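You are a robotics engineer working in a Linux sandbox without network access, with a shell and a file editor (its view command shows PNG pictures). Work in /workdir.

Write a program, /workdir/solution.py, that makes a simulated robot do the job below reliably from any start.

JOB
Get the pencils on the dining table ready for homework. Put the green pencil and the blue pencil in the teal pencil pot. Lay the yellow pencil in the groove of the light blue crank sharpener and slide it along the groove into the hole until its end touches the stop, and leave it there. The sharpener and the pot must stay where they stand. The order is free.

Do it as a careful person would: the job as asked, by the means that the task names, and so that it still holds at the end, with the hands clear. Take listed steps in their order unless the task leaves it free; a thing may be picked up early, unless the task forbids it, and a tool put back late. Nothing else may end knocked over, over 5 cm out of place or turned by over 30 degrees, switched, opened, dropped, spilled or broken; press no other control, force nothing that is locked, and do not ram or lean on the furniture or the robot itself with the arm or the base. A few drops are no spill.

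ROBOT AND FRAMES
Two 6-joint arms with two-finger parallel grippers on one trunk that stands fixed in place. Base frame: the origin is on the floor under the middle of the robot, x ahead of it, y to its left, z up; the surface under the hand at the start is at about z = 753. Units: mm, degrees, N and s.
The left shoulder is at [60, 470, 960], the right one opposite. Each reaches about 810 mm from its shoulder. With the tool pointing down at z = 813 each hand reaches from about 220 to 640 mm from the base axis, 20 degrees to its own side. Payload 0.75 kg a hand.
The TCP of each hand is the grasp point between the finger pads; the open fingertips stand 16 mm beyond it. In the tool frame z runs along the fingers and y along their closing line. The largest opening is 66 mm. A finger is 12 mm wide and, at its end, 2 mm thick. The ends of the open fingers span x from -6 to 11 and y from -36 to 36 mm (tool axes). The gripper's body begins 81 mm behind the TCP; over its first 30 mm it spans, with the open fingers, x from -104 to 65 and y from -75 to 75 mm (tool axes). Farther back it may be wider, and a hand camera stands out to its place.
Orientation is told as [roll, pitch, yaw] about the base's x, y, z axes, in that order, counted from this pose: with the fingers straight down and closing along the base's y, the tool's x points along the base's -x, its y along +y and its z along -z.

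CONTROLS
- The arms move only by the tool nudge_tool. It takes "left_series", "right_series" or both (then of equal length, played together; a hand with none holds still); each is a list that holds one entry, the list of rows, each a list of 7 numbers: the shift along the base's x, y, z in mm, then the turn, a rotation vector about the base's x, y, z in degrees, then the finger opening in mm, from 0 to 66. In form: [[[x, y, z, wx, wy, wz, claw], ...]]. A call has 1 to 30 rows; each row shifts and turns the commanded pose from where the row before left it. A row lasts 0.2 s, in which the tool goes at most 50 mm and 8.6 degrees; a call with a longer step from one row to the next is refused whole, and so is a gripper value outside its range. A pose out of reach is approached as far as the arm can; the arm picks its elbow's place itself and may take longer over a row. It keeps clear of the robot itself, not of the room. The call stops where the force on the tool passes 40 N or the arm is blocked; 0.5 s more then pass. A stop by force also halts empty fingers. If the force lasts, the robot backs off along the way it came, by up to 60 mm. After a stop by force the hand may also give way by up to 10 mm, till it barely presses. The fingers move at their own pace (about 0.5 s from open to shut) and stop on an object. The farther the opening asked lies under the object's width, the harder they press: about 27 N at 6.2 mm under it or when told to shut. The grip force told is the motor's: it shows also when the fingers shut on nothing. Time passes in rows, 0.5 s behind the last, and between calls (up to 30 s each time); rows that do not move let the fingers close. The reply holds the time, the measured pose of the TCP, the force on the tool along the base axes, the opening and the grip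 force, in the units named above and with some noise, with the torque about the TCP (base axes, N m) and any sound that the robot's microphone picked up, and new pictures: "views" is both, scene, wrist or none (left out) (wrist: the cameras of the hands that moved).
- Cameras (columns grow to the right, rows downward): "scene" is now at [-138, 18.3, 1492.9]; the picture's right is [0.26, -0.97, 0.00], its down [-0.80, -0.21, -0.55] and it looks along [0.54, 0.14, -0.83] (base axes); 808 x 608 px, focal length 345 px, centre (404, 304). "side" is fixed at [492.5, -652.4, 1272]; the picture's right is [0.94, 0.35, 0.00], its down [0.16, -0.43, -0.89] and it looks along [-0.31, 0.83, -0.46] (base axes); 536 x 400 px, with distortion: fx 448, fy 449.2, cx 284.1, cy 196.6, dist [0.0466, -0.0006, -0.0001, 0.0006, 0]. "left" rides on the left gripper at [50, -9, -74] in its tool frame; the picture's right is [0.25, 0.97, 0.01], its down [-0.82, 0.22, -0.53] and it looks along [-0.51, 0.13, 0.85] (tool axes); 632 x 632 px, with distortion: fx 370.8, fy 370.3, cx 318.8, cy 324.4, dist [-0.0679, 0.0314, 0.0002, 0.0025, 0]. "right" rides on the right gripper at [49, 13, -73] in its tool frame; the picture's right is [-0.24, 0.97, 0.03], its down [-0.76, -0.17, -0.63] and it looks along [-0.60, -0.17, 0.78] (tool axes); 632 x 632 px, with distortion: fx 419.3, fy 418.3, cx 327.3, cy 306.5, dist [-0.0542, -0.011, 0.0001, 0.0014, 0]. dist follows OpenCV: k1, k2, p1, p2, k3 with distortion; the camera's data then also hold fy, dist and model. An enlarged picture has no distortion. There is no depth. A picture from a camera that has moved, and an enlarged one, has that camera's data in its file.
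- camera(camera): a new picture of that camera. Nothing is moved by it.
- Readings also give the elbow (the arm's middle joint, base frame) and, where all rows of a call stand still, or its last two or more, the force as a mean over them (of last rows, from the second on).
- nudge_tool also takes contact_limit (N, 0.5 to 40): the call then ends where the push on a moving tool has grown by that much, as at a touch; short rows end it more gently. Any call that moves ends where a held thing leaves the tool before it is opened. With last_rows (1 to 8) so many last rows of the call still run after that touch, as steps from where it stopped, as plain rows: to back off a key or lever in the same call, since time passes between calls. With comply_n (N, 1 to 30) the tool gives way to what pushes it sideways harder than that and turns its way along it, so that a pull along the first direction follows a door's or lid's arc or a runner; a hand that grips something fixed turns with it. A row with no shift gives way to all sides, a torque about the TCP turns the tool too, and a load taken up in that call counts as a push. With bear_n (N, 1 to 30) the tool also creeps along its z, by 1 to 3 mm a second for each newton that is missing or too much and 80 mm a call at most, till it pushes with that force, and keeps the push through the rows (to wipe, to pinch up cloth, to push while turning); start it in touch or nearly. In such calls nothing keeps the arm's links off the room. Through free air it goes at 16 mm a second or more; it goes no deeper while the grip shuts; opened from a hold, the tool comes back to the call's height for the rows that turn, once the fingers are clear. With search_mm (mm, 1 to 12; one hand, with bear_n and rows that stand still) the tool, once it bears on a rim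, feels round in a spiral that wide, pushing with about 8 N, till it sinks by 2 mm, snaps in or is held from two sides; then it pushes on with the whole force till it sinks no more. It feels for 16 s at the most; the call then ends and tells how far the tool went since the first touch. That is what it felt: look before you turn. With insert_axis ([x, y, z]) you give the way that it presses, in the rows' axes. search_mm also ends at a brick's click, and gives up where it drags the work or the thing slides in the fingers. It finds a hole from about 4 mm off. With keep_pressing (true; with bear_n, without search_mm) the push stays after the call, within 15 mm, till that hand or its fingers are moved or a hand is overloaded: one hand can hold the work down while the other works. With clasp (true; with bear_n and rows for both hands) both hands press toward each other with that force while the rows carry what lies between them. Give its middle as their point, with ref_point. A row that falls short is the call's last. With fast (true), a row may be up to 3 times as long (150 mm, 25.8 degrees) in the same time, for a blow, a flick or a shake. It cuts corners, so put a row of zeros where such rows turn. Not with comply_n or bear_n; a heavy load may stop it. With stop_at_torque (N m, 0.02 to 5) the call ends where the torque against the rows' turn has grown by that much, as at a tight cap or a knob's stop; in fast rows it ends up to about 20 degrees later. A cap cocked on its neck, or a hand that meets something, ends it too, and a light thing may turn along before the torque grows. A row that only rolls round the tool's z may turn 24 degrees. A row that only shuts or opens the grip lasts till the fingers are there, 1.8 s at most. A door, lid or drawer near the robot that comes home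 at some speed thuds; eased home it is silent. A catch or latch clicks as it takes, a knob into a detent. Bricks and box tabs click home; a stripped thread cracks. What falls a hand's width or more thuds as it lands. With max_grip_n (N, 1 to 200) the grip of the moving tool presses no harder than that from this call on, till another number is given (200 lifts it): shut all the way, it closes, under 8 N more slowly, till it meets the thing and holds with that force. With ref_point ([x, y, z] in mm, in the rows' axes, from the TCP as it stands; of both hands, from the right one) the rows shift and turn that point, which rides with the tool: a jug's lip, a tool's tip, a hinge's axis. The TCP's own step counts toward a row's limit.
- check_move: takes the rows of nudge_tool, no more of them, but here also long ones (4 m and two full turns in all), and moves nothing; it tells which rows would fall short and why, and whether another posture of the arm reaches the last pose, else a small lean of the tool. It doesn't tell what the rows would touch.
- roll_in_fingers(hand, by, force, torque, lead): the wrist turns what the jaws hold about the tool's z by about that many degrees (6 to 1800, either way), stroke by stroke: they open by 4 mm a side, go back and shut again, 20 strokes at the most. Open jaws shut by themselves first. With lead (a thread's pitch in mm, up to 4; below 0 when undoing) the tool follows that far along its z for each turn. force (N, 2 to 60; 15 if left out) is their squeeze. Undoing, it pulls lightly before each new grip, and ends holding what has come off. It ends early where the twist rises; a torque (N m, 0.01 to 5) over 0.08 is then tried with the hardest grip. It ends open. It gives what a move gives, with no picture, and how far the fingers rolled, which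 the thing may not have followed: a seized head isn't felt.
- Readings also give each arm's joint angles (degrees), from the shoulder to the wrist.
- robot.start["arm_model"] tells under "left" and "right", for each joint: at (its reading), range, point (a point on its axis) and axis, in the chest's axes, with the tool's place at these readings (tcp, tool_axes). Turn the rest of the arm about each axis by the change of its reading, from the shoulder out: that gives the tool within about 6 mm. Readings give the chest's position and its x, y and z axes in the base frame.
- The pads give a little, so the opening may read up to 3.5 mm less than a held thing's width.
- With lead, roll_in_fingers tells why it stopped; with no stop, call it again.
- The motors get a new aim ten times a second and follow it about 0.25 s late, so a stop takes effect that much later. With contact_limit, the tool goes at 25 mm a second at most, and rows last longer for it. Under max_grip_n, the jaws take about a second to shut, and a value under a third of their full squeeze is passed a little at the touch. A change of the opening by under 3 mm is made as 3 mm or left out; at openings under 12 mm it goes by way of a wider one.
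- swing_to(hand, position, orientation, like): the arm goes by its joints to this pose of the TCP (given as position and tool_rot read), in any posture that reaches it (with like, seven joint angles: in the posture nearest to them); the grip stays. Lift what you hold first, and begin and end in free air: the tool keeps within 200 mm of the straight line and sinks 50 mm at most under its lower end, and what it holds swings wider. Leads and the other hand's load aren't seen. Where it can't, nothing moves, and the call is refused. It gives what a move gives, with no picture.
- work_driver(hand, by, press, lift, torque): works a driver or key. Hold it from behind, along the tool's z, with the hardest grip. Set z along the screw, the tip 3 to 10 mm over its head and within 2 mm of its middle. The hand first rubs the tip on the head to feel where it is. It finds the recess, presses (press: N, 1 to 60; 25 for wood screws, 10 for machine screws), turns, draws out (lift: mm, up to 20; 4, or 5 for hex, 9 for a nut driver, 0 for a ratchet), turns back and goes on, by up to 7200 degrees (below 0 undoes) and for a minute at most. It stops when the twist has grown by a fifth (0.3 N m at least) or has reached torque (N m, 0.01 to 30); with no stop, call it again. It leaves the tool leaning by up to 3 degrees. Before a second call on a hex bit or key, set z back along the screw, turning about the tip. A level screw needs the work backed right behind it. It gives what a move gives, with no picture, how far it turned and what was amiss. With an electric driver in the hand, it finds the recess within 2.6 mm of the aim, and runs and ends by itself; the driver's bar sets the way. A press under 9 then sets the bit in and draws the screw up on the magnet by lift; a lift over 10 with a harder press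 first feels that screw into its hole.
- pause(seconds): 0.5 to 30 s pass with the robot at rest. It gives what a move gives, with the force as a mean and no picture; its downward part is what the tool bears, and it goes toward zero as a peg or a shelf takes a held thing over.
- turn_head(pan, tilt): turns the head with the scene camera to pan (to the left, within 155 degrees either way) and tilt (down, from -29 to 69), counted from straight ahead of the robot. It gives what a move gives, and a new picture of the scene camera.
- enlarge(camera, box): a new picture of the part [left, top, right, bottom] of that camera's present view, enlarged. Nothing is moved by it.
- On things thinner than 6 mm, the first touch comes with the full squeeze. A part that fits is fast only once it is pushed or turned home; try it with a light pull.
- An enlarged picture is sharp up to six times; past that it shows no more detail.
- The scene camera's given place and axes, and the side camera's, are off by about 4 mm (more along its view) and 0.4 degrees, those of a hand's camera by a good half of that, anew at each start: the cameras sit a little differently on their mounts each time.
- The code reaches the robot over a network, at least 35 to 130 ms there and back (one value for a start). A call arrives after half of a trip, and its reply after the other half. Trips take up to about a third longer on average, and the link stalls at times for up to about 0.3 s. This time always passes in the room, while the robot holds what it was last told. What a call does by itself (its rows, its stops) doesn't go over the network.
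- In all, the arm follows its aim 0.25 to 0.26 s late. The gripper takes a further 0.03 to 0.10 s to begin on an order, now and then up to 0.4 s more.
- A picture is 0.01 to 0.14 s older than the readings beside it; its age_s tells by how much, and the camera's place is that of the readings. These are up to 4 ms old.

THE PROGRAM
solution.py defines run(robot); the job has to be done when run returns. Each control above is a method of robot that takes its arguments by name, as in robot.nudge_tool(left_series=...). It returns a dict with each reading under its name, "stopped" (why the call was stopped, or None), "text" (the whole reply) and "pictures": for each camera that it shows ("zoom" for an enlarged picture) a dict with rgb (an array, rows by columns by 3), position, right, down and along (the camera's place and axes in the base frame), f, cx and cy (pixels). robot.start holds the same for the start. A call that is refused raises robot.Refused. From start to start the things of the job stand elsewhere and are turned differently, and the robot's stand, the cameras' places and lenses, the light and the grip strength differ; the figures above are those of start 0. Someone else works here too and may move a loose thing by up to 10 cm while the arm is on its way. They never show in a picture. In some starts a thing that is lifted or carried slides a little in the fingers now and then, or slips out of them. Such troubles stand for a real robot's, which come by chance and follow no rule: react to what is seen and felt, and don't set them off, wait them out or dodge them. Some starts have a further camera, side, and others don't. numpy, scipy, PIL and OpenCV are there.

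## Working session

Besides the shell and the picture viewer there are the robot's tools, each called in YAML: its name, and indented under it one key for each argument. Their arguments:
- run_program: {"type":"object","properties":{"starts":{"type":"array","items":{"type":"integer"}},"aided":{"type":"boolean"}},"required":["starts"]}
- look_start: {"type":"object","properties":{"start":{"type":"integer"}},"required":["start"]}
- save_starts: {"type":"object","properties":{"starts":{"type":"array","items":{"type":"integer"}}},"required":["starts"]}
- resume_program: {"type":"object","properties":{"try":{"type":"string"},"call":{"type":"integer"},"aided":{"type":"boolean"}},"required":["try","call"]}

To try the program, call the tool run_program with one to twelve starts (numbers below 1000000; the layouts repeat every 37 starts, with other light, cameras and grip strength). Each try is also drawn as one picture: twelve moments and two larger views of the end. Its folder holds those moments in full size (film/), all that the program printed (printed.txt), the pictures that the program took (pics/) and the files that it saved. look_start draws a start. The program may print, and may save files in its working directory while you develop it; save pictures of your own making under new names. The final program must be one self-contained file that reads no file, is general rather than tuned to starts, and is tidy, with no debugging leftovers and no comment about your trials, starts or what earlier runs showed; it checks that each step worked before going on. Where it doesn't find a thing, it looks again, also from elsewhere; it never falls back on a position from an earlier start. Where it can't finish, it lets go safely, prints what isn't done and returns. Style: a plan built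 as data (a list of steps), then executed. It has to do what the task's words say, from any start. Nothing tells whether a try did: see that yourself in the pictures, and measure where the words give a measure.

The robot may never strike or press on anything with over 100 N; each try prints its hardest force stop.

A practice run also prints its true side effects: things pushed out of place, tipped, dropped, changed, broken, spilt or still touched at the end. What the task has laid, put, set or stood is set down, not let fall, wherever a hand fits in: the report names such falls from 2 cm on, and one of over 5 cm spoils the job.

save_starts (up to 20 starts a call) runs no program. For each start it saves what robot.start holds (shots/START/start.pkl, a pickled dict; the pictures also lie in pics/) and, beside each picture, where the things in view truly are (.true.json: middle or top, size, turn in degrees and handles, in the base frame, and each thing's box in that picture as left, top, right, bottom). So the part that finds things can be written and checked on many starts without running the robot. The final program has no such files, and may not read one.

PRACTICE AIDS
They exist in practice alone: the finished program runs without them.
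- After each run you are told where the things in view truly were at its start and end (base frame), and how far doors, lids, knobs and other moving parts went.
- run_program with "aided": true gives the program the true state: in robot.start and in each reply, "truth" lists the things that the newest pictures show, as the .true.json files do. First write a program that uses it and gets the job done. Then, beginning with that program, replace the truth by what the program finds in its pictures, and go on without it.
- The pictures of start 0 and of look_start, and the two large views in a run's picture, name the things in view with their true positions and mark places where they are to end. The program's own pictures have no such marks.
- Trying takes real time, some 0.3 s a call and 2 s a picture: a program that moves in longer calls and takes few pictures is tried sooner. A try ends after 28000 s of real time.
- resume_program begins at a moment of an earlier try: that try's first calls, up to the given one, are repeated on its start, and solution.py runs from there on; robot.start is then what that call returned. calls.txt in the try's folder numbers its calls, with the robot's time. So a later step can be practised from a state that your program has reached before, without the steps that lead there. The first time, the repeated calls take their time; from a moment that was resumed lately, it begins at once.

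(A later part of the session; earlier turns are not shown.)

```bash
cd /workdir && ls && wc -l src/*.py && cat build.sh && cat src/a_geometry.py src/b_arm.py
```

```text
build.sh
core.py
dev
ed.py
kin.py
mont.py
my
off.py
pics
plot.py
probe_lib.py
runs
rv.py
shots
solution.py
src
start0
summ.py
t1.py
t10.py
t11.py
t12.py
t13.py
t14.py
t15.py
t16.py
t17.py
t2.py
t3.py
t4.py
t5.py
t6.py
t7.py
t8.py
t9.py
vis0.py
  118 src/a_geometry.py
  137 src/b_arm.py
  204 src/c_shapes.py
  261 src/d_vision.py
  330 src/e_world.py
  182 src/f_planner.py
  302 src/g_worker.py
   49 src/h_plan.py
 1583 total
#!/bin/bash
# usage: build.sh [extra files...]
cd /workdir
python3 - "$@" <<'PY'
import glob,sys
parts=[open(f).read().rstrip('\n') for f in sorted(glob.glob('src/*.py'))+sys.argv[1:]]
open('solution.py','w').write('\n\n\n'.join(parts)+'\n')
open('core.py','w').write('\n\n\n'.join(parts[:len(glob.glob('src/*.py'))])+'\n')
PY
python3 -c "import solution" && wc -l solution.py
"""Stand the green and blue pencils in the pot and slide the yellow one into the sharpener.

Every picture is matched against models of the things and of the fingers.  One filter turns
these matches into the places of the things and the errors of the arms and cameras.  Grasps
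and paths are chosen against that estimate.  The job itself is the list in build_plan().
Units are mm and degrees.
"""
import functools
import itertools
from collections import namedtuple

import cv2
import numpy as np
from scipy.optimize import least_squares
from scipy.spatial.transform import Rotation

SIDES = ("left", "right")
AHEAD, LEFT, UP = np.eye(3)
FINGERS_DOWN = np.diag([-1.0, 1.0, -1.0])
WIDE_OPEN, LET_GO, SHUT = 66.0, 20.0, 0.0


class Trouble(Exception):
    """An action did not have the result that it should have."""


# ---------------------------------------------------------------------------- geometry

def norm(v):
    return np.linalg.norm(v, axis=-1)


def unit(v):
    return v / np.maximum(norm(v), 1e-12)[..., None]


def dot(a, b):
    return (a * b).sum(-1)


def rot(vector):
    return Rotation.from_rotvec(np.array(vector, float), degrees=True).as_matrix()


def turned(axis, angles):
    return rot(np.multiply.outer(angles, axis))


def rotvec(matrix):
    return Rotation.from_matrix(matrix).as_rotvec(degrees=True)


def heading(yaw):
    """Level unit vectors at the given angles."""
    yaw = np.radians(yaw)
    return np.stack([np.cos(yaw), np.sin(yaw), np.zeros_like(yaw)], -1)


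def yaw_of(v):
    return np.degrees(np.arctan2(v[..., 1], v[..., 0]))


def grid(*values):
    """All combinations of the given values, one flat array for each argument."""
    return [g.ravel().astype(float) for g in np.meshgrid(*values, indexing="ij")]


def subdivided(knots, parts):
    return np.vstack([np.linspace(a, b, parts, endpoint=False) for a, b in zip(knots, knots[1:])] + [knots[-1]])


def box_distance(points, low, high):
    out = np.maximum(np.subtract(low, points), np.subtract(points, high))
    return norm(np.maximum(out, 0)) + np.minimum(out.max(-1), 0)


def segment_distance(points, a, b):
    share = np.clip(dot(points - a, b - a) / dot(b - a, b - a), 0, 1)
    return norm(points - a - share[..., None] * (b - a))


class Pose:
    """A place p and axes R (as columns); both may be stacks of many."""

    def __init__(self, p=(0, 0, 0), R=np.eye(3)):
        self.p, self.R = np.asarray(p, float), np.asarray(R, float)

    def __matmul__(self, other):
        return Pose(self.p + (self.R @ other.p[..., None])[..., 0], self.R @ other.R)

    def __getitem__(self, index):
        return Pose(self.p[index], self.R[index])

    def inverse(self):
        return Pose(-self.p @ self.R, self.R.T)

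    def out(self, points):
        """Points of this frame, told in its parent frame."""
        points = np.asarray(points, float)
        if points.ndim == 1:
            return self.p + self.R @ points
        return self.p[..., None, :] + points @ np.swapaxes(self.R, -1, -2)

    def into(self, points):
        return (points - self.p) @ self.R

    def shifted(self, shift):
        return Pose(self.p + shift, self.R)

    def nudged(self, twist):
        """Shifted along and turned about its own axes."""
        return self @ Pose(twist[:3], rot(twist[3:6]))


def pose_along(point, direction):
    """The frame at a point whose x is the direction and whose y is level."""
    across = heading(yaw_of(direction) + 90)
    return Pose(point, np.stack([direction, across, np.cross(direction, across)], -1))
# ---------------------------------------------------------------------------- arms

class Kinematics:
    """A waist, a shoulder, an elbow and a ball wrist, taken from the robot's arm model."""

    def __init__(self, model, chest):
        real = [i for i, axis in enumerate(model["axis"]) if any(axis)]
        self.limits = np.array(model["range"])[real]
        self.at = np.array(model["at"])[real]
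        self.points = np.array(model["point"])[real] + chest
        self.axes = unit(np.array(model["axis"])[real])
        self.tool = Pose(np.add(model["tcp"], chest), rot(rotvec(np.transpose(model["tool_axes"]))))
        for joint in (5, 4, 3):
            straighten = self._motion(joint, -self.at[joint])
            self.tool, self.at[joint] = straighten @ self.tool, 0
            self.points[joint:] = straighten.out(self.points[joint:])
            self.axes[joint:] = self.axes[joint:] @ straighten.R.T
        self.shoulder, elbow, wrist = self.points[[1, 2, 4]]
        self.upper, self.fore = norm(elbow - self.shoulder), norm(wrist - elbow)
        self.wrist_in_tool = self.tool.into(wrist)
        self.zero = self.at[:3] - self._arm_angles(wrist, 1.0)

    def _motion(self, joint, angle):
        turn = turned(self.axes[joint], angle)
        return Pose(self.points[joint] - turn @ self.points[joint], turn)

    def _arm_angles(self, wrist, least_bend):
        """Waist, shoulder and elbow bend; a wrist out of reach is drawn in at its height."""
        a, b, v = self.upper, self.fore, wrist - self.shoulder
        longest = np.sqrt(a * a + b * b + 2 * a * b * np.cos(np.radians(least_bend)))
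        span = np.clip(norm(v), 50, longest)
        rise = np.arcsin(np.clip(v[..., 2] / span, -1, 1))
        rise = rise + np.arccos((a * a + span ** 2 - b * b) / (2 * a * span))
        bend = np.arccos((span ** 2 - a * a - b * b) / (2 * a * b))
        return np.stack([yaw_of(v) * np.sign(self.axes[0, 2]), -np.degrees(rise), np.degrees(bend)], -1)

    def pose(self, q):
        pose = self.tool
        for joint in reversed(range(6)):
            pose = self._motion(joint, q[..., joint] - self.at[joint]) @ pose
        return pose

    def joints(self, pose, least_bend=24.0):
        arm = self.zero + self._arm_angles(pose.out(self.wrist_in_tool), least_bend)
        rest = pose.R @ self.tool.R.T
        for i in range(3):
            rest = turned(self.axes[i], self.at[i] - arm[..., i]) @ rest
        roll, pitch = self.axes[3], self.axes[4]
        basis = np.stack([roll, pitch, np.cross(roll, pitch)], -1)
        m = basis.T @ rest @ basis
        wrist = [np.arctan2(m[..., 1, 0], -m[..., 2, 0]), np.arccos(np.clip(m[..., 0, 0], -1, 1)),
                 np.arctan2(m[..., 0, 1], m[..., 0, 2]) * np.sign(roll @ self.axes[5])]
        return np.concatenate([arm, np.degrees(np.stack(wrist, -1))], -1)

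    def strain(self, q):
        """Cost of a working posture: endless near a joint limit, full stretch or a straight wrist."""
        spare = np.minimum(q - self.limits[:, 0], self.limits[:, 1] - q).min(-1)
        margins = np.stack([(spare - 7) / 12, (q[..., 2] - self.zero[2] - 33) / 22,
                            (q[..., 4] - 20) / 20, (115 - np.abs(q[..., 3])) / 40])
        return np.where(margins.min(0) < 0, np.inf, 3 * (np.maximum(1 - margins, 0) ** 2).sum(0))


class Arm:
    """Drives one arm by its readings.

    Friction lets each joint rest anywhere in a band round its command, so in longer moves the
    command leads each joint by the band's edge.  Short corrections are plain shifts.
    """

    BAND = np.array([0.2, 2.1, 0.9, 0.35, 0.5, 0.25])
    NO_MOVE = np.array([0.1, 0.3, 0.3, 0.3, 0.3, 0.3])

    def __init__(self, robot, side):
        self.robot, self.side = robot, side
        self.kin = Kinematics(robot.start["arm_model"][side], np.array(robot.start["chest position"]))
        self._read(robot.start)
        self.opening = min(self.width, WIDE_OPEN)
        self.aim, self.band_middle = self.reading, np.zeros(6)

    def _read(self, reply):
        turn = Rotation.from_euler("xyz", reply[self.side + "_tool_rot"], degrees=True)
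        self.reading = Pose(reply[self.side + "_position"], turn.as_matrix() @ FINGERS_DOWN)
        self.q = self.kin.joints(self.reading, 1.0)
        self.width = reply[self.side + "_width"]

    def _lead(self):
        return self.kin.joints(self.aim, 1.0) - self.q

    def _send(self, poses, rest, **options):
        """Take the commanded pose through the poses, one a row, and then hold it for some rows."""
        poses = [self.aim, *poses]
        poses += poses[-1:] * rest
        for first in range(0, len(poses) - 1, 30):
            part = poses[first:first + 31]
            rows = [np.r_[b.p - a.p, rotvec(b.R @ a.R.T), self.opening].round(4).tolist()
                    for a, b in zip(part, part[1:])]
            reply = self.robot.nudge_tool(**{self.side + "_series": [rows]}, **options)
            self._read(reply)
            if reply["stopped"]:
                self.aim, self.band_middle = self.reading, np.zeros(6)
                raise Trouble(f"the {self.side} arm was stopped: {reply['stopped']}")
            self.aim = part[-1]
        lead = self._lead()
        self.band_middle = np.clip(self.band_middle, lead - self.BAND / 2, lead + self.BAND / 2)
        return reply

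    def follow(self, waypoints, step=30.0):
        """Go through joint waypoints at up to step mm a row, easing in and out."""
        fine = subdivided([self.q, *waypoints], 8)
        poses = self.kin.pose(fine)
        turns = norm(rotvec(poses.R[1:] @ np.swapaxes(poses.R[:-1], 1, 2)))
        rows = np.maximum(norm(np.diff(poses.p, axis=0)) / step, turns / min(6.0, step / 2))
        rows = np.r_[0, np.cumsum(rows + 1e-6)]
        count = int(np.ceil(rows[-1])) + 2
        speed = np.minimum(np.minimum(np.arange(1, count + 1), np.arange(count, 0, -1)), 3)
        before, passed, way = self.q, self.q, np.zeros(6)
        lead, commands = self._lead(), []
        for row in np.cumsum(speed) / speed.sum() * rows[-1]:
            q, soon = np.array([np.interp([row, row + 1], rows, joint) for joint in fine.T]).T
            moves = np.abs(soon - passed) > self.NO_MOVE
            way, passed = np.where(moves, np.sign(soon - passed), way), np.where(moves, soon, passed)
            lead = np.where(way != 0, self.band_middle + way * self.BAND / 2, lead)
            commands.append(self.kin.pose(q + lead))
        self._send(commands, rest=1)
        at_edge = (self.q - before) * way > self.NO_MOVE
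        self.band_middle = np.where(at_edge, self._lead() - way * self.BAND / 2, self.band_middle)

    def shift(self, by, step=3.0):
        count = int(norm(by) / step) + 1
        self._send([self.aim.shifted(by * (i + 1) / count) for i in range(count)], rest=1)

    def set_fingers(self, opening):
        self.opening = opening
        self._send([], rest=5)

    def picture(self):
        return Picture(self._send([], rest=1, views="wrist")["pictures"][self.side])
```

```bash
cd /workdir && cat src/c_shapes.py src/d_vision.py
```

```text
# ---------------------------------------------------------------------------- colours and shapes

def brightness(rgb):
    return np.maximum(np.maximum(rgb[..., 0], rgb[..., 1]), rgb[..., 2])


def coolness(rgb):
    """Above zero for the pot and the sharpener, below for the wooden table."""
    return (np.minimum(rgb[..., 1], rgb[..., 2]) - rgb[..., 0]) / (brightness(rgb) + 20)


def is_robot(rgb):
    """Dark grey, or tinged by the table that it mirrors."""
    light = brightness(rgb)
    return (light < 125) & (np.ptp(rgb, axis=-1) < np.minimum(0.45 * light + 4, 40)) & (coolness(rgb) < 0.13)


def greenness(rgb):
    return (rgb[..., 1] - np.maximum(rgb[..., 0], rgb[..., 2])) / (brightness(rgb) + 15)


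def blueness(rgb):
    return (rgb[..., 2] - np.maximum(rgb[..., 0], rgb[..., 1])) / (brightness(rgb) + 15)


def yellowness(rgb):
    red, green, blue = rgb[..., 0], rgb[..., 1], rgb[..., 2]
    return 1.5 * (2 * np.minimum(red, green) - np.maximum(red, green) - blue) / (brightness(rgb) + 15)


# Points on a shape's visible edges: the edge's direction, its outer side, and whether more of
# the same shape lies behind it.
Outline = namedtuple("Outline", "points along outward inner")


class Solid:
    """A blue-green thing that stands on the table."""

    @staticmethod
    def edge_strength(inside, outside, slope, inner):
        ours = (coolness(inside) > -0.03) & ~is_robot(inside)
        on_table = ours & (coolness(outside) < -0.1) & ~is_robot(outside)
        on_itself = ours & (coolness(outside) > -0.03) & ~is_robot(outside)
        change = unit(outside - inside)
        return np.where(inner[:, None], on_itself * np.abs(slope.mean(-1)), on_table * dot(slope, change))


class Sharpener(Solid):
    """Origin under the middle of the base plate, x along the groove toward the hole."""

    MOUTH, FACE, STOP = -82.5, 12.8, 32.5
    FLOOR, RAIL, HALF_GROOVE = 50.0, 59.2, 7.15
    BOXES = [((MOUTH, -40, 2.5), (82.5, 40, 7.35), 1.55),          # low corner, high corner, rounding
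             ((MOUTH, HALF_GROOVE, FLOOR), (FACE, 11.85, RAIL), 0),
             ((MOUTH, -11.85, FLOOR), (FACE, -HALF_GROOVE, RAIL), 0),
             ((FACE, -35.85, 7.35), (STOP, 35.85, 100), 0),
             ((STOP, -35.85, 7.35), (82.4, 35.85, 100), 3.2)]
    PEDESTAL = ((MOUTH, -11.85, 7.35), (FACE, 11.85, FLOOR), 0)
    CRANK = ((82, -45, 15), (145, 45, 110), 0)
    MIDDLE = np.array([10.0, 0, 45])
    YAWS = np.arange(0, 360, 10.0)
    FREE = np.array([1, 1, 0, 0, 0, 1])

    def __init__(self):
        self.parts = [*self.BOXES, self.PEDESTAL]
        self.hulls = [np.array(list(itertools.product(*zip(low, high)))) for low, high, _ in self.parts]
        edges = []
        for index, (low, high, rounding) in enumerate(self.BOXES):
            middle, half = np.add(low, high) / 2, np.subtract(high, low) / 2 - rounding
            for axis, first, second in itertools.product(range(3), (-1, 1), (-1, 1)):
                along, a, b = np.roll(np.eye(3), -axis, 0) * [[1], [first], [second]]
                if half[axis] > 6 and (index == 0 or (a + b)[2] >= 0):
                    edges += [(middle + half * (a + b + share * along), along, a, b, rounding)
                              for share in np.linspace(-1, 1, int(half[axis] / 2) + 2)[1:-1]]
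        self.edges = [np.array(column) for column in zip(*edges)]

    def _entry(self, eye, points):
        """How far beyond each point the line of sight first meets the sharpener."""
        ray, entry = unit(points - eye) + 1e-12, np.full(len(points), np.inf)
        for low, high, rounding in self.parts:
            inset = 0.3 * rounding + 0.05
            a, b = (np.add(low, inset) - eye) / ray, (np.subtract(high, inset) - eye) / ray
            near, far = np.minimum(a, b).max(1), np.maximum(a, b).min(1)
            entry = np.where(near < far, np.minimum(entry, near), entry)
        return entry - norm(points - eye)

    def outline(self, eye):
        points, along, a, b, rounding = self.edges
        sight = eye - points
        faces = (dot(sight, a) > rounding).astype(int) + (dot(sight, b) > rounding)
        outward = unit(np.cross(sight, along))
        outward *= np.where(dot(outward, a + b) < 0, -1, 1)[:, None]
        points = points + rounding[:, None] * outward
        keep = ((faces == 1) | ((faces == 2) & (rounding == 0))) & (self._entry(eye, points) > -1)
        keep &= (self._entry(eye, points + 0.7 * outward) > -5) & (self._entry(eye, points - 0.7 * outward) > -7)
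        inner = np.isfinite(self._entry(eye, points + 1.5 * outward))
        return Outline(points[keep], along[keep], outward[keep], inner[keep])

    def distance(self, points):
        return np.min([box_distance(points, low, high) for low, high, _ in [*self.parts, self.CRANK]], 0)


class Pot(Solid):
    """A tapered cup; origin under its middle."""

    HEIGHT, RIM, FOOT, WALL, FLOOR = 95.0, 36.7, 27.7, 2.4, 6.0
    MIDDLE = np.array([0, 0, 50.0])
    YAWS = [0.0]
    FREE = np.array([1, 1, 0, 0, 0, 0])

    def __init__(self):
        self.around = heading(np.arange(0, 360, 5.0))
        self.hulls = [np.vstack([self._wall(self.around, 0), self._wall(self.around, self.HEIGHT)])]

    def radius(self, height):
        return self.FOOT + (self.RIM - self.FOOT) * np.clip(height / self.HEIGHT, 0, 1)

    def _wall(self, direction, height):
        return self.radius(height) * direction + height * UP

    def outline(self, eye):
        apex_to_eye = self.FOOT + (self.RIM - self.FOOT) * eye[2] / self.HEIGHT
        front = self.around @ eye > apex_to_eye
        back, near = self.around[~front], self.around[front]
        pieces = [(self._wall(back, self.HEIGHT), np.cross(UP, back), back, False),
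                  (self._wall(near, 0), np.cross(UP, near), near - UP, False),
                  (self._wall(near, self.HEIGHT) - self.WALL * near, np.cross(UP, near), -near, True)]
        if front.any():
            heights = np.linspace(8, self.HEIGHT - 8, 18)[:, None]
            for side in (-1, 1):
                out = heading(yaw_of(eye) + side * np.degrees(np.arccos(apex_to_eye / norm(eye[:2]))))
                up = unit(self._wall(out, self.HEIGHT) - self._wall(out, 0))
                pieces.append((self._wall(out, heights), up + 0 * heights, out + 0 * heights, False))
        return Outline(*(np.vstack([piece[i] for piece in pieces]) for i in range(3)),
                       np.concatenate([np.full(len(piece[0]), piece[3]) for piece in pieces]))

    def distance(self, points):
        """From the wall, on either side of it."""
        aside = np.abs(norm(points[..., :2]) - self.radius(points[..., 2]) + self.WALL / 2)
        return np.hypot(aside, np.maximum(points[..., 2] - self.HEIGHT, 0)) - self.WALL / 2


class Pencil:
    """Origin in the middle of the flat tail, x toward the point.  Each end's frame faces the other end."""

    RADIUS, LIES_AT = 3.6, 3.3
    FREE = np.array([1, 1, 0.002, 0, 0.002, 1])

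    def __init__(self, paint, painted, length):
        self.paint, self.painted, self.length = paint, painted, length
        self.MIDDLE = AHEAD * length / 2
        self.ends = {"tail": Pose(), "point": Pose(AHEAD * length, rot(UP * 180))}

    def axis(self, count=2):
        return np.linspace([0, 0, 0], [self.length, 0, 0], count)

    def distance(self, points):
        return segment_distance(points, *self.axis()) - self.RADIUS


class Fingers:
    """The hand in its tool frame, at one opening."""

    TIP, FRONT, BACK = 17.5, 8.2, -1.6
    END = np.array([(FRONT + BACK) / 2, 0, TIP])
    EDGES = [((14.84, 16.7, -15), (8.22, 1.69, 18.51), (1, 1, 1), 12),      # from, to, outer side, points
             ((8.22, 0.39, 18.51), (-1.61, 0.12, 17.85), (0, -1, 0), 6),
             ((-1.61, 0.12, 17.85), (-13.4, 3.36, -15), (0, -1, 0), 12)]
    SECTIONS = [(TIP, BACK, FRONT, 1.5), (9, -5, 10, 6), (-2, -9, 12, 11), (-15, -14, 15, 17),
                (-30, -20, 22, 24), (-45, -27, 30, 28), (-62, -27, 27, 28)]  # z, x from, x to, thickness
    BODY = [((-30, -76, -100), (30, 76, -70)), ((-108, -27, -135), (-55, 27, -80)),
            ((38, -28, -88), (68, 28, -62)), ((-35, -40, -230), (35, 40, -110))]

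    def __init__(self, opening):
        self.half = LEFT * opening / 2
        finger = self.half + [(x, y, z) for z, back, front, thick in subdivided(self.SECTIONS, 2)
                              for x in np.linspace(back, front, int((front - back) / 12) + 2) for y in (0, thick)]
        self.hulls = [finger, finger * [1, -1, 1]]

    def outline(self, eye):
        rows = [((point + self.half) * mirror, unit(np.subtract(b, a)) * mirror, np.multiply(out, mirror), False)
                for mirror in ([1, -1, 1], [1, 1, 1]) for a, b, out, count in self.EDGES
                for point in np.linspace(a, b, count + 2)[1:-1]]
        return Outline(*(np.array(column) for column in zip(*rows)))

    @staticmethod
    def edge_strength(inside, outside, slope, inner):
        return ((brightness(inside) < 100) & (brightness(outside) > brightness(inside) + 40)) * slope.mean(-1)

    def points(self):
        """Points all over the hand, for keeping it clear of things."""
        parts = list(self.hulls)
        for low, high in self.BODY:
            block = np.stack(grid(*(np.linspace(a, b, int((b - a) / 26) + 2) for a, b in zip(low, high))), -1)
            parts.append(block[box_distance(block, low, high) > -1])
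        return np.vstack(parts)


POT, SHARPENER = Pot(), Sharpener()
PENCILS = {"green": Pencil(greenness, 114.2, 130.0), "blue": Pencil(blueness, 114.2, 130.0),
           "yellow": Pencil(yellowness, 95.0, 104.0)}
SOLIDS = {"sharpener": SHARPENER, "pot": POT}
SHAPES = {**SOLIDS, **PENCILS}
TITLES = {name: name + " pencil" * (name in PENCILS) for name in SHAPES}
# ---------------------------------------------------------------------------- pictures

class Picture:
    """A picture with its lens.  Points and rays are in the camera's own frame."""

    def __init__(self, data):
        axes = np.transpose([data["right"], data["down"], data["along"]])
        self.given = Pose(data["position"], rot(rotvec(axes)))
        self.focal = np.array([data["f"], data.get("fy", data["f"])])
        self.centre = np.array([data["cx"], data["cy"]]) - 0.5
        self.dist = np.array(data.get("dist", np.zeros(5)), float)
        self.rgb = cv2.GaussianBlur(np.asarray(data["rgb"], np.float32), (0, 0), 0.8)
        self.size = np.array(self.rgb.shape[1::-1])

    def pixel(self, points):
        x, y = np.moveaxis(points[..., :2] / np.maximum(points[..., 2:], 1e-3), -1, 0)
        k1, k2, p1, p2, k3 = self.dist
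        r = x * x + y * y
        near = r < 2.5
        r = np.minimum(r, 2.5)
        gain = 1 + r * (k1 + r * (k2 + r * k3))
        return self.centre + self.focal * np.stack([x * gain + near * (2 * p1 * x * y + p2 * (r + 2 * x * x)),
                                                    y * gain + near * (2 * p2 * x * y + p1 * (r + 2 * y * y))], -1)

    def ray(self, pixels):
        flat = (np.asarray(pixels, float) - self.centre) / self.focal
        flat = cv2.undistortPoints(flat.reshape(-1, 1, 2), np.eye(3), self.dist).reshape(flat.shape)
        return np.concatenate([flat, np.ones_like(flat[..., :1])], -1)

    def sample(self, pixels, image=None):
        pixels = np.clip(pixels, -1e4, 1e4).astype(np.float32)
        return cv2.remap(self.rgb if image is None else image, pixels[..., 0], pixels[..., 1], cv2.INTER_LINEAR)

    def shows(self, pixels, margin=4):
        return ((pixels > margin) & (pixels < self.size - 1 - margin)).all(-1)

    def silhouette(self, shape, seen, shrink=1, pad=0):
        mask = np.zeros(self.size[::-1] // shrink + 2 * pad, np.uint8)
        for hull in shape.hulls:
            points = seen.out(hull)
            if points[:, 2].min() > 5:
                corners = np.clip((self.pixel(points) + 0.5) / shrink - 0.5 + pad, -1e4, 1e4)
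                cv2.fillConvexPoly(mask, cv2.convexHull(corners.round().astype(np.int32)), 1)
        return mask


def widened(mask, size=15):
    return cv2.dilate(mask, np.ones((size, size))) > 0


def best_overlaps(picture, shape, poses, taken, span=60):
    """The poses, best first, each turned so that its silhouette covers most blue-green."""
    shrink, pad = 4, span // 4
    small = cv2.resize(picture.rgb, tuple(picture.size // shrink), interpolation=cv2.INTER_AREA)
    evidence = (np.clip(coolness(small) * 8 - 0.5, -1, 1) * ~is_robot(small)).astype(np.float32)
    if taken is not None:
        evidence[picture.silhouette(*taken, shrink) > 0] = 0
    shifts = (pad - np.stack(np.meshgrid(*[np.arange(2 * pad + 1)] * 2), -1)).reshape(-1, 2) * shrink
    found = []
    for seen in poses:
        mask = picture.silhouette(shape, seen, shrink, pad).astype(np.float32)
        cover = cv2.matchTemplate(mask, evidence, cv2.TM_CCORR).ravel()
        cover -= 0.03 * mask.sum() * (norm(shifts) / span) ** 2
        if cover.max() > 20:
            middle = np.clip(picture.pixel(seen.out(shape.MIDDLE)), 0, picture.size)
            a, b = unit(picture.ray([middle, middle + shifts[cover.argmax()]]))
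            found.append((cover.max(), Pose(R=rot(np.degrees(np.cross(a, b)))) @ seen))
    return [seen for _, seen in sorted(found, key=lambda pair: -pair[0])]


class EdgeMatch:
    """A shape's edges as found in a picture, and the pose that they give it in the camera."""

    def __init__(self, picture, shape, seen, spans, stiffness):
        self.picture, self.shape, self.seen, self.good = picture, shape, seen, False
        for span in spans:
            open_to_view = self._search(span)
            if len(self.points) < 25:
                return
            fit = least_squares(lambda z: np.r_[self._misses(self.seen.nudged(z)), z * span * stiffness],
                                np.zeros(6), loss="soft_l1" if span > 10 else "cauchy", f_scale=span / 5,
                                max_nfev=12)
            self.seen = self.seen.nudged(fit.x)
        per_mm = picture.focal[0] / norm(self.seen.out(self.points))
        close = np.abs(self._misses(self.seen)) < 0.8 + 0.2 * per_mm
        self.good = close.sum() >= max(25, 0.5 * open_to_view)
        self.points, self.pixels, self.normals = self.points[close], self.pixels[close], self.normals[close]
        self.noise = (0.25 + 0.15 * per_mm[close]) * np.sqrt(close.sum() / 12)

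    def _search(self, span):
        """Look across each visible edge for the picture's edge; give how many were open to view."""
        picture, seen = self.picture, self.seen
        outline = self.shape.outline(seen.inverse().p)
        keep = picture.shows(picture.pixel(seen.out(outline.points)), 8) & ~(outline.inner & (span > 4))
        points, along, outward, inner = (column[keep] for column in outline)
        self.points = points
        if not keep.any():
            return 0
        pixels = picture.pixel(seen.out(points))
        tangent = unit(picture.pixel(seen.out(points + along)) - pixels)
        normal = tangent[:, ::-1] * [1, -1]
        normal *= np.sign(dot(picture.pixel(seen.out(points + outward)) - pixels, normal))[:, None]
        steps = np.arange(-span - 3, span + 3.1, 0.5)
        line = pixels[:, None] + normal[:, None] * steps[:, None]
        colours = sum(picture.sample(line + tangent[:, None] * aside) for aside in (-2, 0, 2)) / 3
        inside, outside, steps = colours[:, :-12], colours[:, 12:], steps[7:-7]
        strength = self.shape.edge_strength(inside, outside, colours[:, 7:-5] - colours[:, 5:-7], inner)
        before, here, after = strength[:, :-2], strength[:, 1:-1], strength[:, 2:]
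        peak = (here >= before) & (here > after) & (here > 1.5) & (np.minimum(before, after) > 0)
        score = peak * np.sqrt(np.abs(here)) * np.exp(-(steps / span) ** 2)
        found = np.flatnonzero(peak.any(1))
        at = found, score.argmax(1)[found]
        offset = steps[at[1]] + 0.25 * (before[at] - after[at]) / (before[at] - 2 * here[at] + after[at])
        self.points, self.normals = points[found], normal[found]
        self.pixels = pixels[found] + self.normals * offset[:, None]
        beyond = outside[:, len(steps) // 2]
        return (peak.any(1) | (~is_robot(beyond) & (inner | (coolness(beyond) < 0)))).sum()

    def _misses(self, seen, scale=1.0):
        return dot(self.picture.pixel(seen.out(self.points * scale)) - self.pixels, self.normals)

    def misfit(self, seen, scale):
        return self._misses(seen, scale) / self.noise

    def standing(self, camera):
        """The shape's pose on the plane z = 0, given the camera's pose over that plane."""
        pose, middle = camera @ self.seen, self.shape.MIDDLE
        turn = rot(UP * yaw_of(pose.R[:, 0]))
        return Pose(on_level(camera, self.seen.out(middle), middle[2]) - turn @ middle, turn)


def on_level(camera, rays, height):
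    rays = rays @ camera.R.T
    return camera.p + rays * ((height - camera.p[2]) / np.minimum(rays[..., 2], -1e-3))[..., None]


def straight_line(x, y, tolerance):
    """Slope and offset of the line that most points lie near, and which points do."""
    picks = np.unique(np.linspace(0, len(x) - 1, 14).astype(int))
    i, j = np.array(list(itertools.combinations(picks, 2))).T
    slopes = (y[j] - y[i]) / (x[j] - x[i])
    misses = np.abs(y - y[i, None] - slopes[:, None] * (x - x[i, None]))
    near = misses[np.minimum(misses, tolerance).sum(1).argmin()] < tolerance
    return np.polyfit(x[near], y[near], 1), near


class Streak:
    """A straight streak of a pencil's paint in a picture.

    sides holds the rays to both its edges at two stations, ends the rays to both its ends.
    For each end, open tells whether it is in plain view and wood how much it looks like a point.
    The masks mark what may hide a side or an end.
    """

    def __init__(self, picture, shape, blob, side_mask, end_mask):
        self.picture, self.shape, self.good = picture, shape, False
        rays = picture.ray(np.argwhere(blob)[:, ::-1])
        middle, pixel = rays.mean(0), 1 / picture.focal[0]
        along, across = np.linalg.svd(rays - middle, full_matrices=False)[2][:2]
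        extent = (rays - middle) @ along / pixel
        half = np.abs((rays - middle) @ across).max() / pixel + 1
        if np.ptp(extent) < 3 * half:
            return

        def ray(s, t):
            return middle + pixel * (np.multiply.outer(s, along) + np.multiply.outer(t, across))

        def at(s, t):
            return picture.pixel(ray(*np.broadcast_arrays(np.atleast_2d(s), t)))

        def in_view(pixels, mask):
            return (picture.shows(pixels, 1) & (picture.sample(pixels, mask.astype(np.uint8)) == 0))[0]

        s, t = np.arange(extent.min() - 4, extent.max() + 4, 0.5), np.arange(-half - 5, half + 5, 0.2)
        strip = at(s[:, None], t)
        paint, blob = shape.paint(picture.sample(strip)), blob.astype(np.float32)
        within = picture.sample(strip, cv2.erode(blob, np.ones((3, 3)))) > 0.4
        around = picture.sample(strip, cv2.dilate(blob, np.ones((5, 5)))) > 0.5
        painted = around & (paint > (np.percentile(paint[within], 15) + max(np.median(paint[~around]), -0.1)) / 2)
        richest = (paint * around).max(1)
        used = painted.any(1) & (richest > 0.55 * np.median(richest))
        if used.sum() < 30:
            return
        s, painted, tolerance = s[used], painted[used], 0.6 + 0.03 * half
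        lines, clean = [], np.ones(len(s), bool)
        for edge, out in ((t[painted.argmax(1)], -3), (t[::-1][painted[:, ::-1].argmax(1)], 3)):
            free = in_view(at(s, edge + out), side_mask)
            if free.sum() < 20:
                return
            line, _ = straight_line(s[free], edge[free], tolerance)
            lines.append(line)
            clean &= free & (np.abs(edge - np.polyval(line, s)) < tolerance)
        centre, width = (lines[0] + lines[1]) / 2, lines[1] - lines[0]
        if clean.sum() / 2 < max(10, 1.5 * np.polyval(width, s.mean())):
            return
        stations = np.percentile(s[clean], [8, 92])
        self.sides = unit(np.array([ray(stations, np.polyval(line, stations)) for line in lines]))
        ends = s[[0, -1]] + [-0.5, 0.5]
        self.ends, self.open, self.wood = unit(ray(ends, np.polyval(centre, ends))), [], []
        for end, way in zip(ends, (-1, 1)):
            wide = abs(np.polyval(width, end))
            past = end + way * (1.5 + wide * np.array([0.15, 0.3, 0.45]))
            aside = np.polyval(centre, past) + np.array([[-wide - 2], [0], [wide + 2]])
            left, beyond, right = picture.sample(at(past, aside))[..., 1].mean(1)
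            self.open.append(in_view(at(past, aside[1]), end_mask).all())
            self.wood.append(beyond / (max(left, right) + 1) - 1.1)
        self.open, self.wood, self.good = np.array(self.open), np.array(self.wood), True

    def lying(self, camera):
        """Both ends, and the thickness, if it lies on the plane z = 0 under the camera."""
        far = norm(on_level(camera, self.sides.mean(0), Pencil.LIES_AT) - camera.p)
        return on_level(camera, self.ends, Pencil.LIES_AT), np.mean(far * norm(self.sides[0] - self.sides[1]))

    def pointing(self):
        """Above zero if the point is at the second end, below if at the first."""
        return np.diff(np.clip(self.wood, -0.1, 1.0) * self.open)[0]

    def standing(self, camera):
        order = [0, 1] if self.pointing() > 0 else [1, 0]
        (tail, head), weights = self.lying(camera)[0][order], self.open[order] + 1e-3
        direction = unit(head - tail)
        return pose_along(np.average([tail, head - self.shape.painted * direction], 0, weights), direction)

    def misfit(self, seen, scale):
        direction, pixel = seen.R[:, 0], 1 / self.picture.focal[0]
        aside = dot(unit(np.cross(self.sides, direction)), seen.p)
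        rays = np.vstack([unit(self.sides.mean(0)), self.ends])
        slant = rays @ direction
        steep = np.maximum(1 - slant ** 2, 1e-3)
        far = (rays @ seen.p - slant * (direction @ seen.p)) / steep
        place, blur = far * slant - direction @ seen.p, np.abs(far) * pixel
        width = np.abs(aside[0] - aside[1])
        misfit = [*aside.mean(0) / (0.15 + 0.35 * blur[:2]),
                  (width.mean() - 2 * Pencil.RADIUS) / (0.6 + blur[:2].mean()),
                  (width[0] - width[1]) / (0.1 + 0.5 * blur[:2].mean())]
        overhang = 0.9 * Pencil.RADIUS * slant / np.sqrt(steep)
        for i in np.flatnonzero(self.open) + 2:
            is_tail = place[i] < place[5 - i]
            expected = -abs(overhang[i]) if is_tail else self.shape.painted * scale + overhang[i]
            if is_tail or self.wood[i - 2] > 0.4:
                misfit.append((place[i] - expected) * np.sqrt(steep[i]) / ((0.3 if is_tail else 0.8) + 0.7 * blur[i]))
        return np.array(misfit)


def paint_mask(picture, shape, solids):
    """Where a pencil's paint shows; over the solids it has to stand out from their own colour."""
    paint = shape.paint(picture.rgb)
    cool, wood = coolness(picture.rgb) > 0.1, coolness(picture.rgb) < -0.25
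    least = np.full(paint.shape, max(0.2, np.median(np.r_[paint[wood], -1]) + 0.3), np.float32)
    for solid in solids:
        if (cool & (solid > 0)).sum() > 50:
            near = widened(solid)
            least[near] = np.maximum(least[near], np.median(paint[cool & (solid > 0)]) + 0.16)
    return cv2.morphologyEx((paint > least).astype(np.uint8), cv2.MORPH_OPEN, np.ones((3, 3)))


def find_streaks(picture, shape, solids, *masks):
    _, labels, stats, _ = cv2.connectedComponentsWithStats(paint_mask(picture, shape, solids))
    areas = stats[1:, cv2.CC_STAT_AREA]
    streaks = [Streak(picture, shape, labels == i + 1, *masks) for i in np.argsort(-areas)[:6] if areas[i] > 50]
    return [streak for streak in streaks if streak.good]
```

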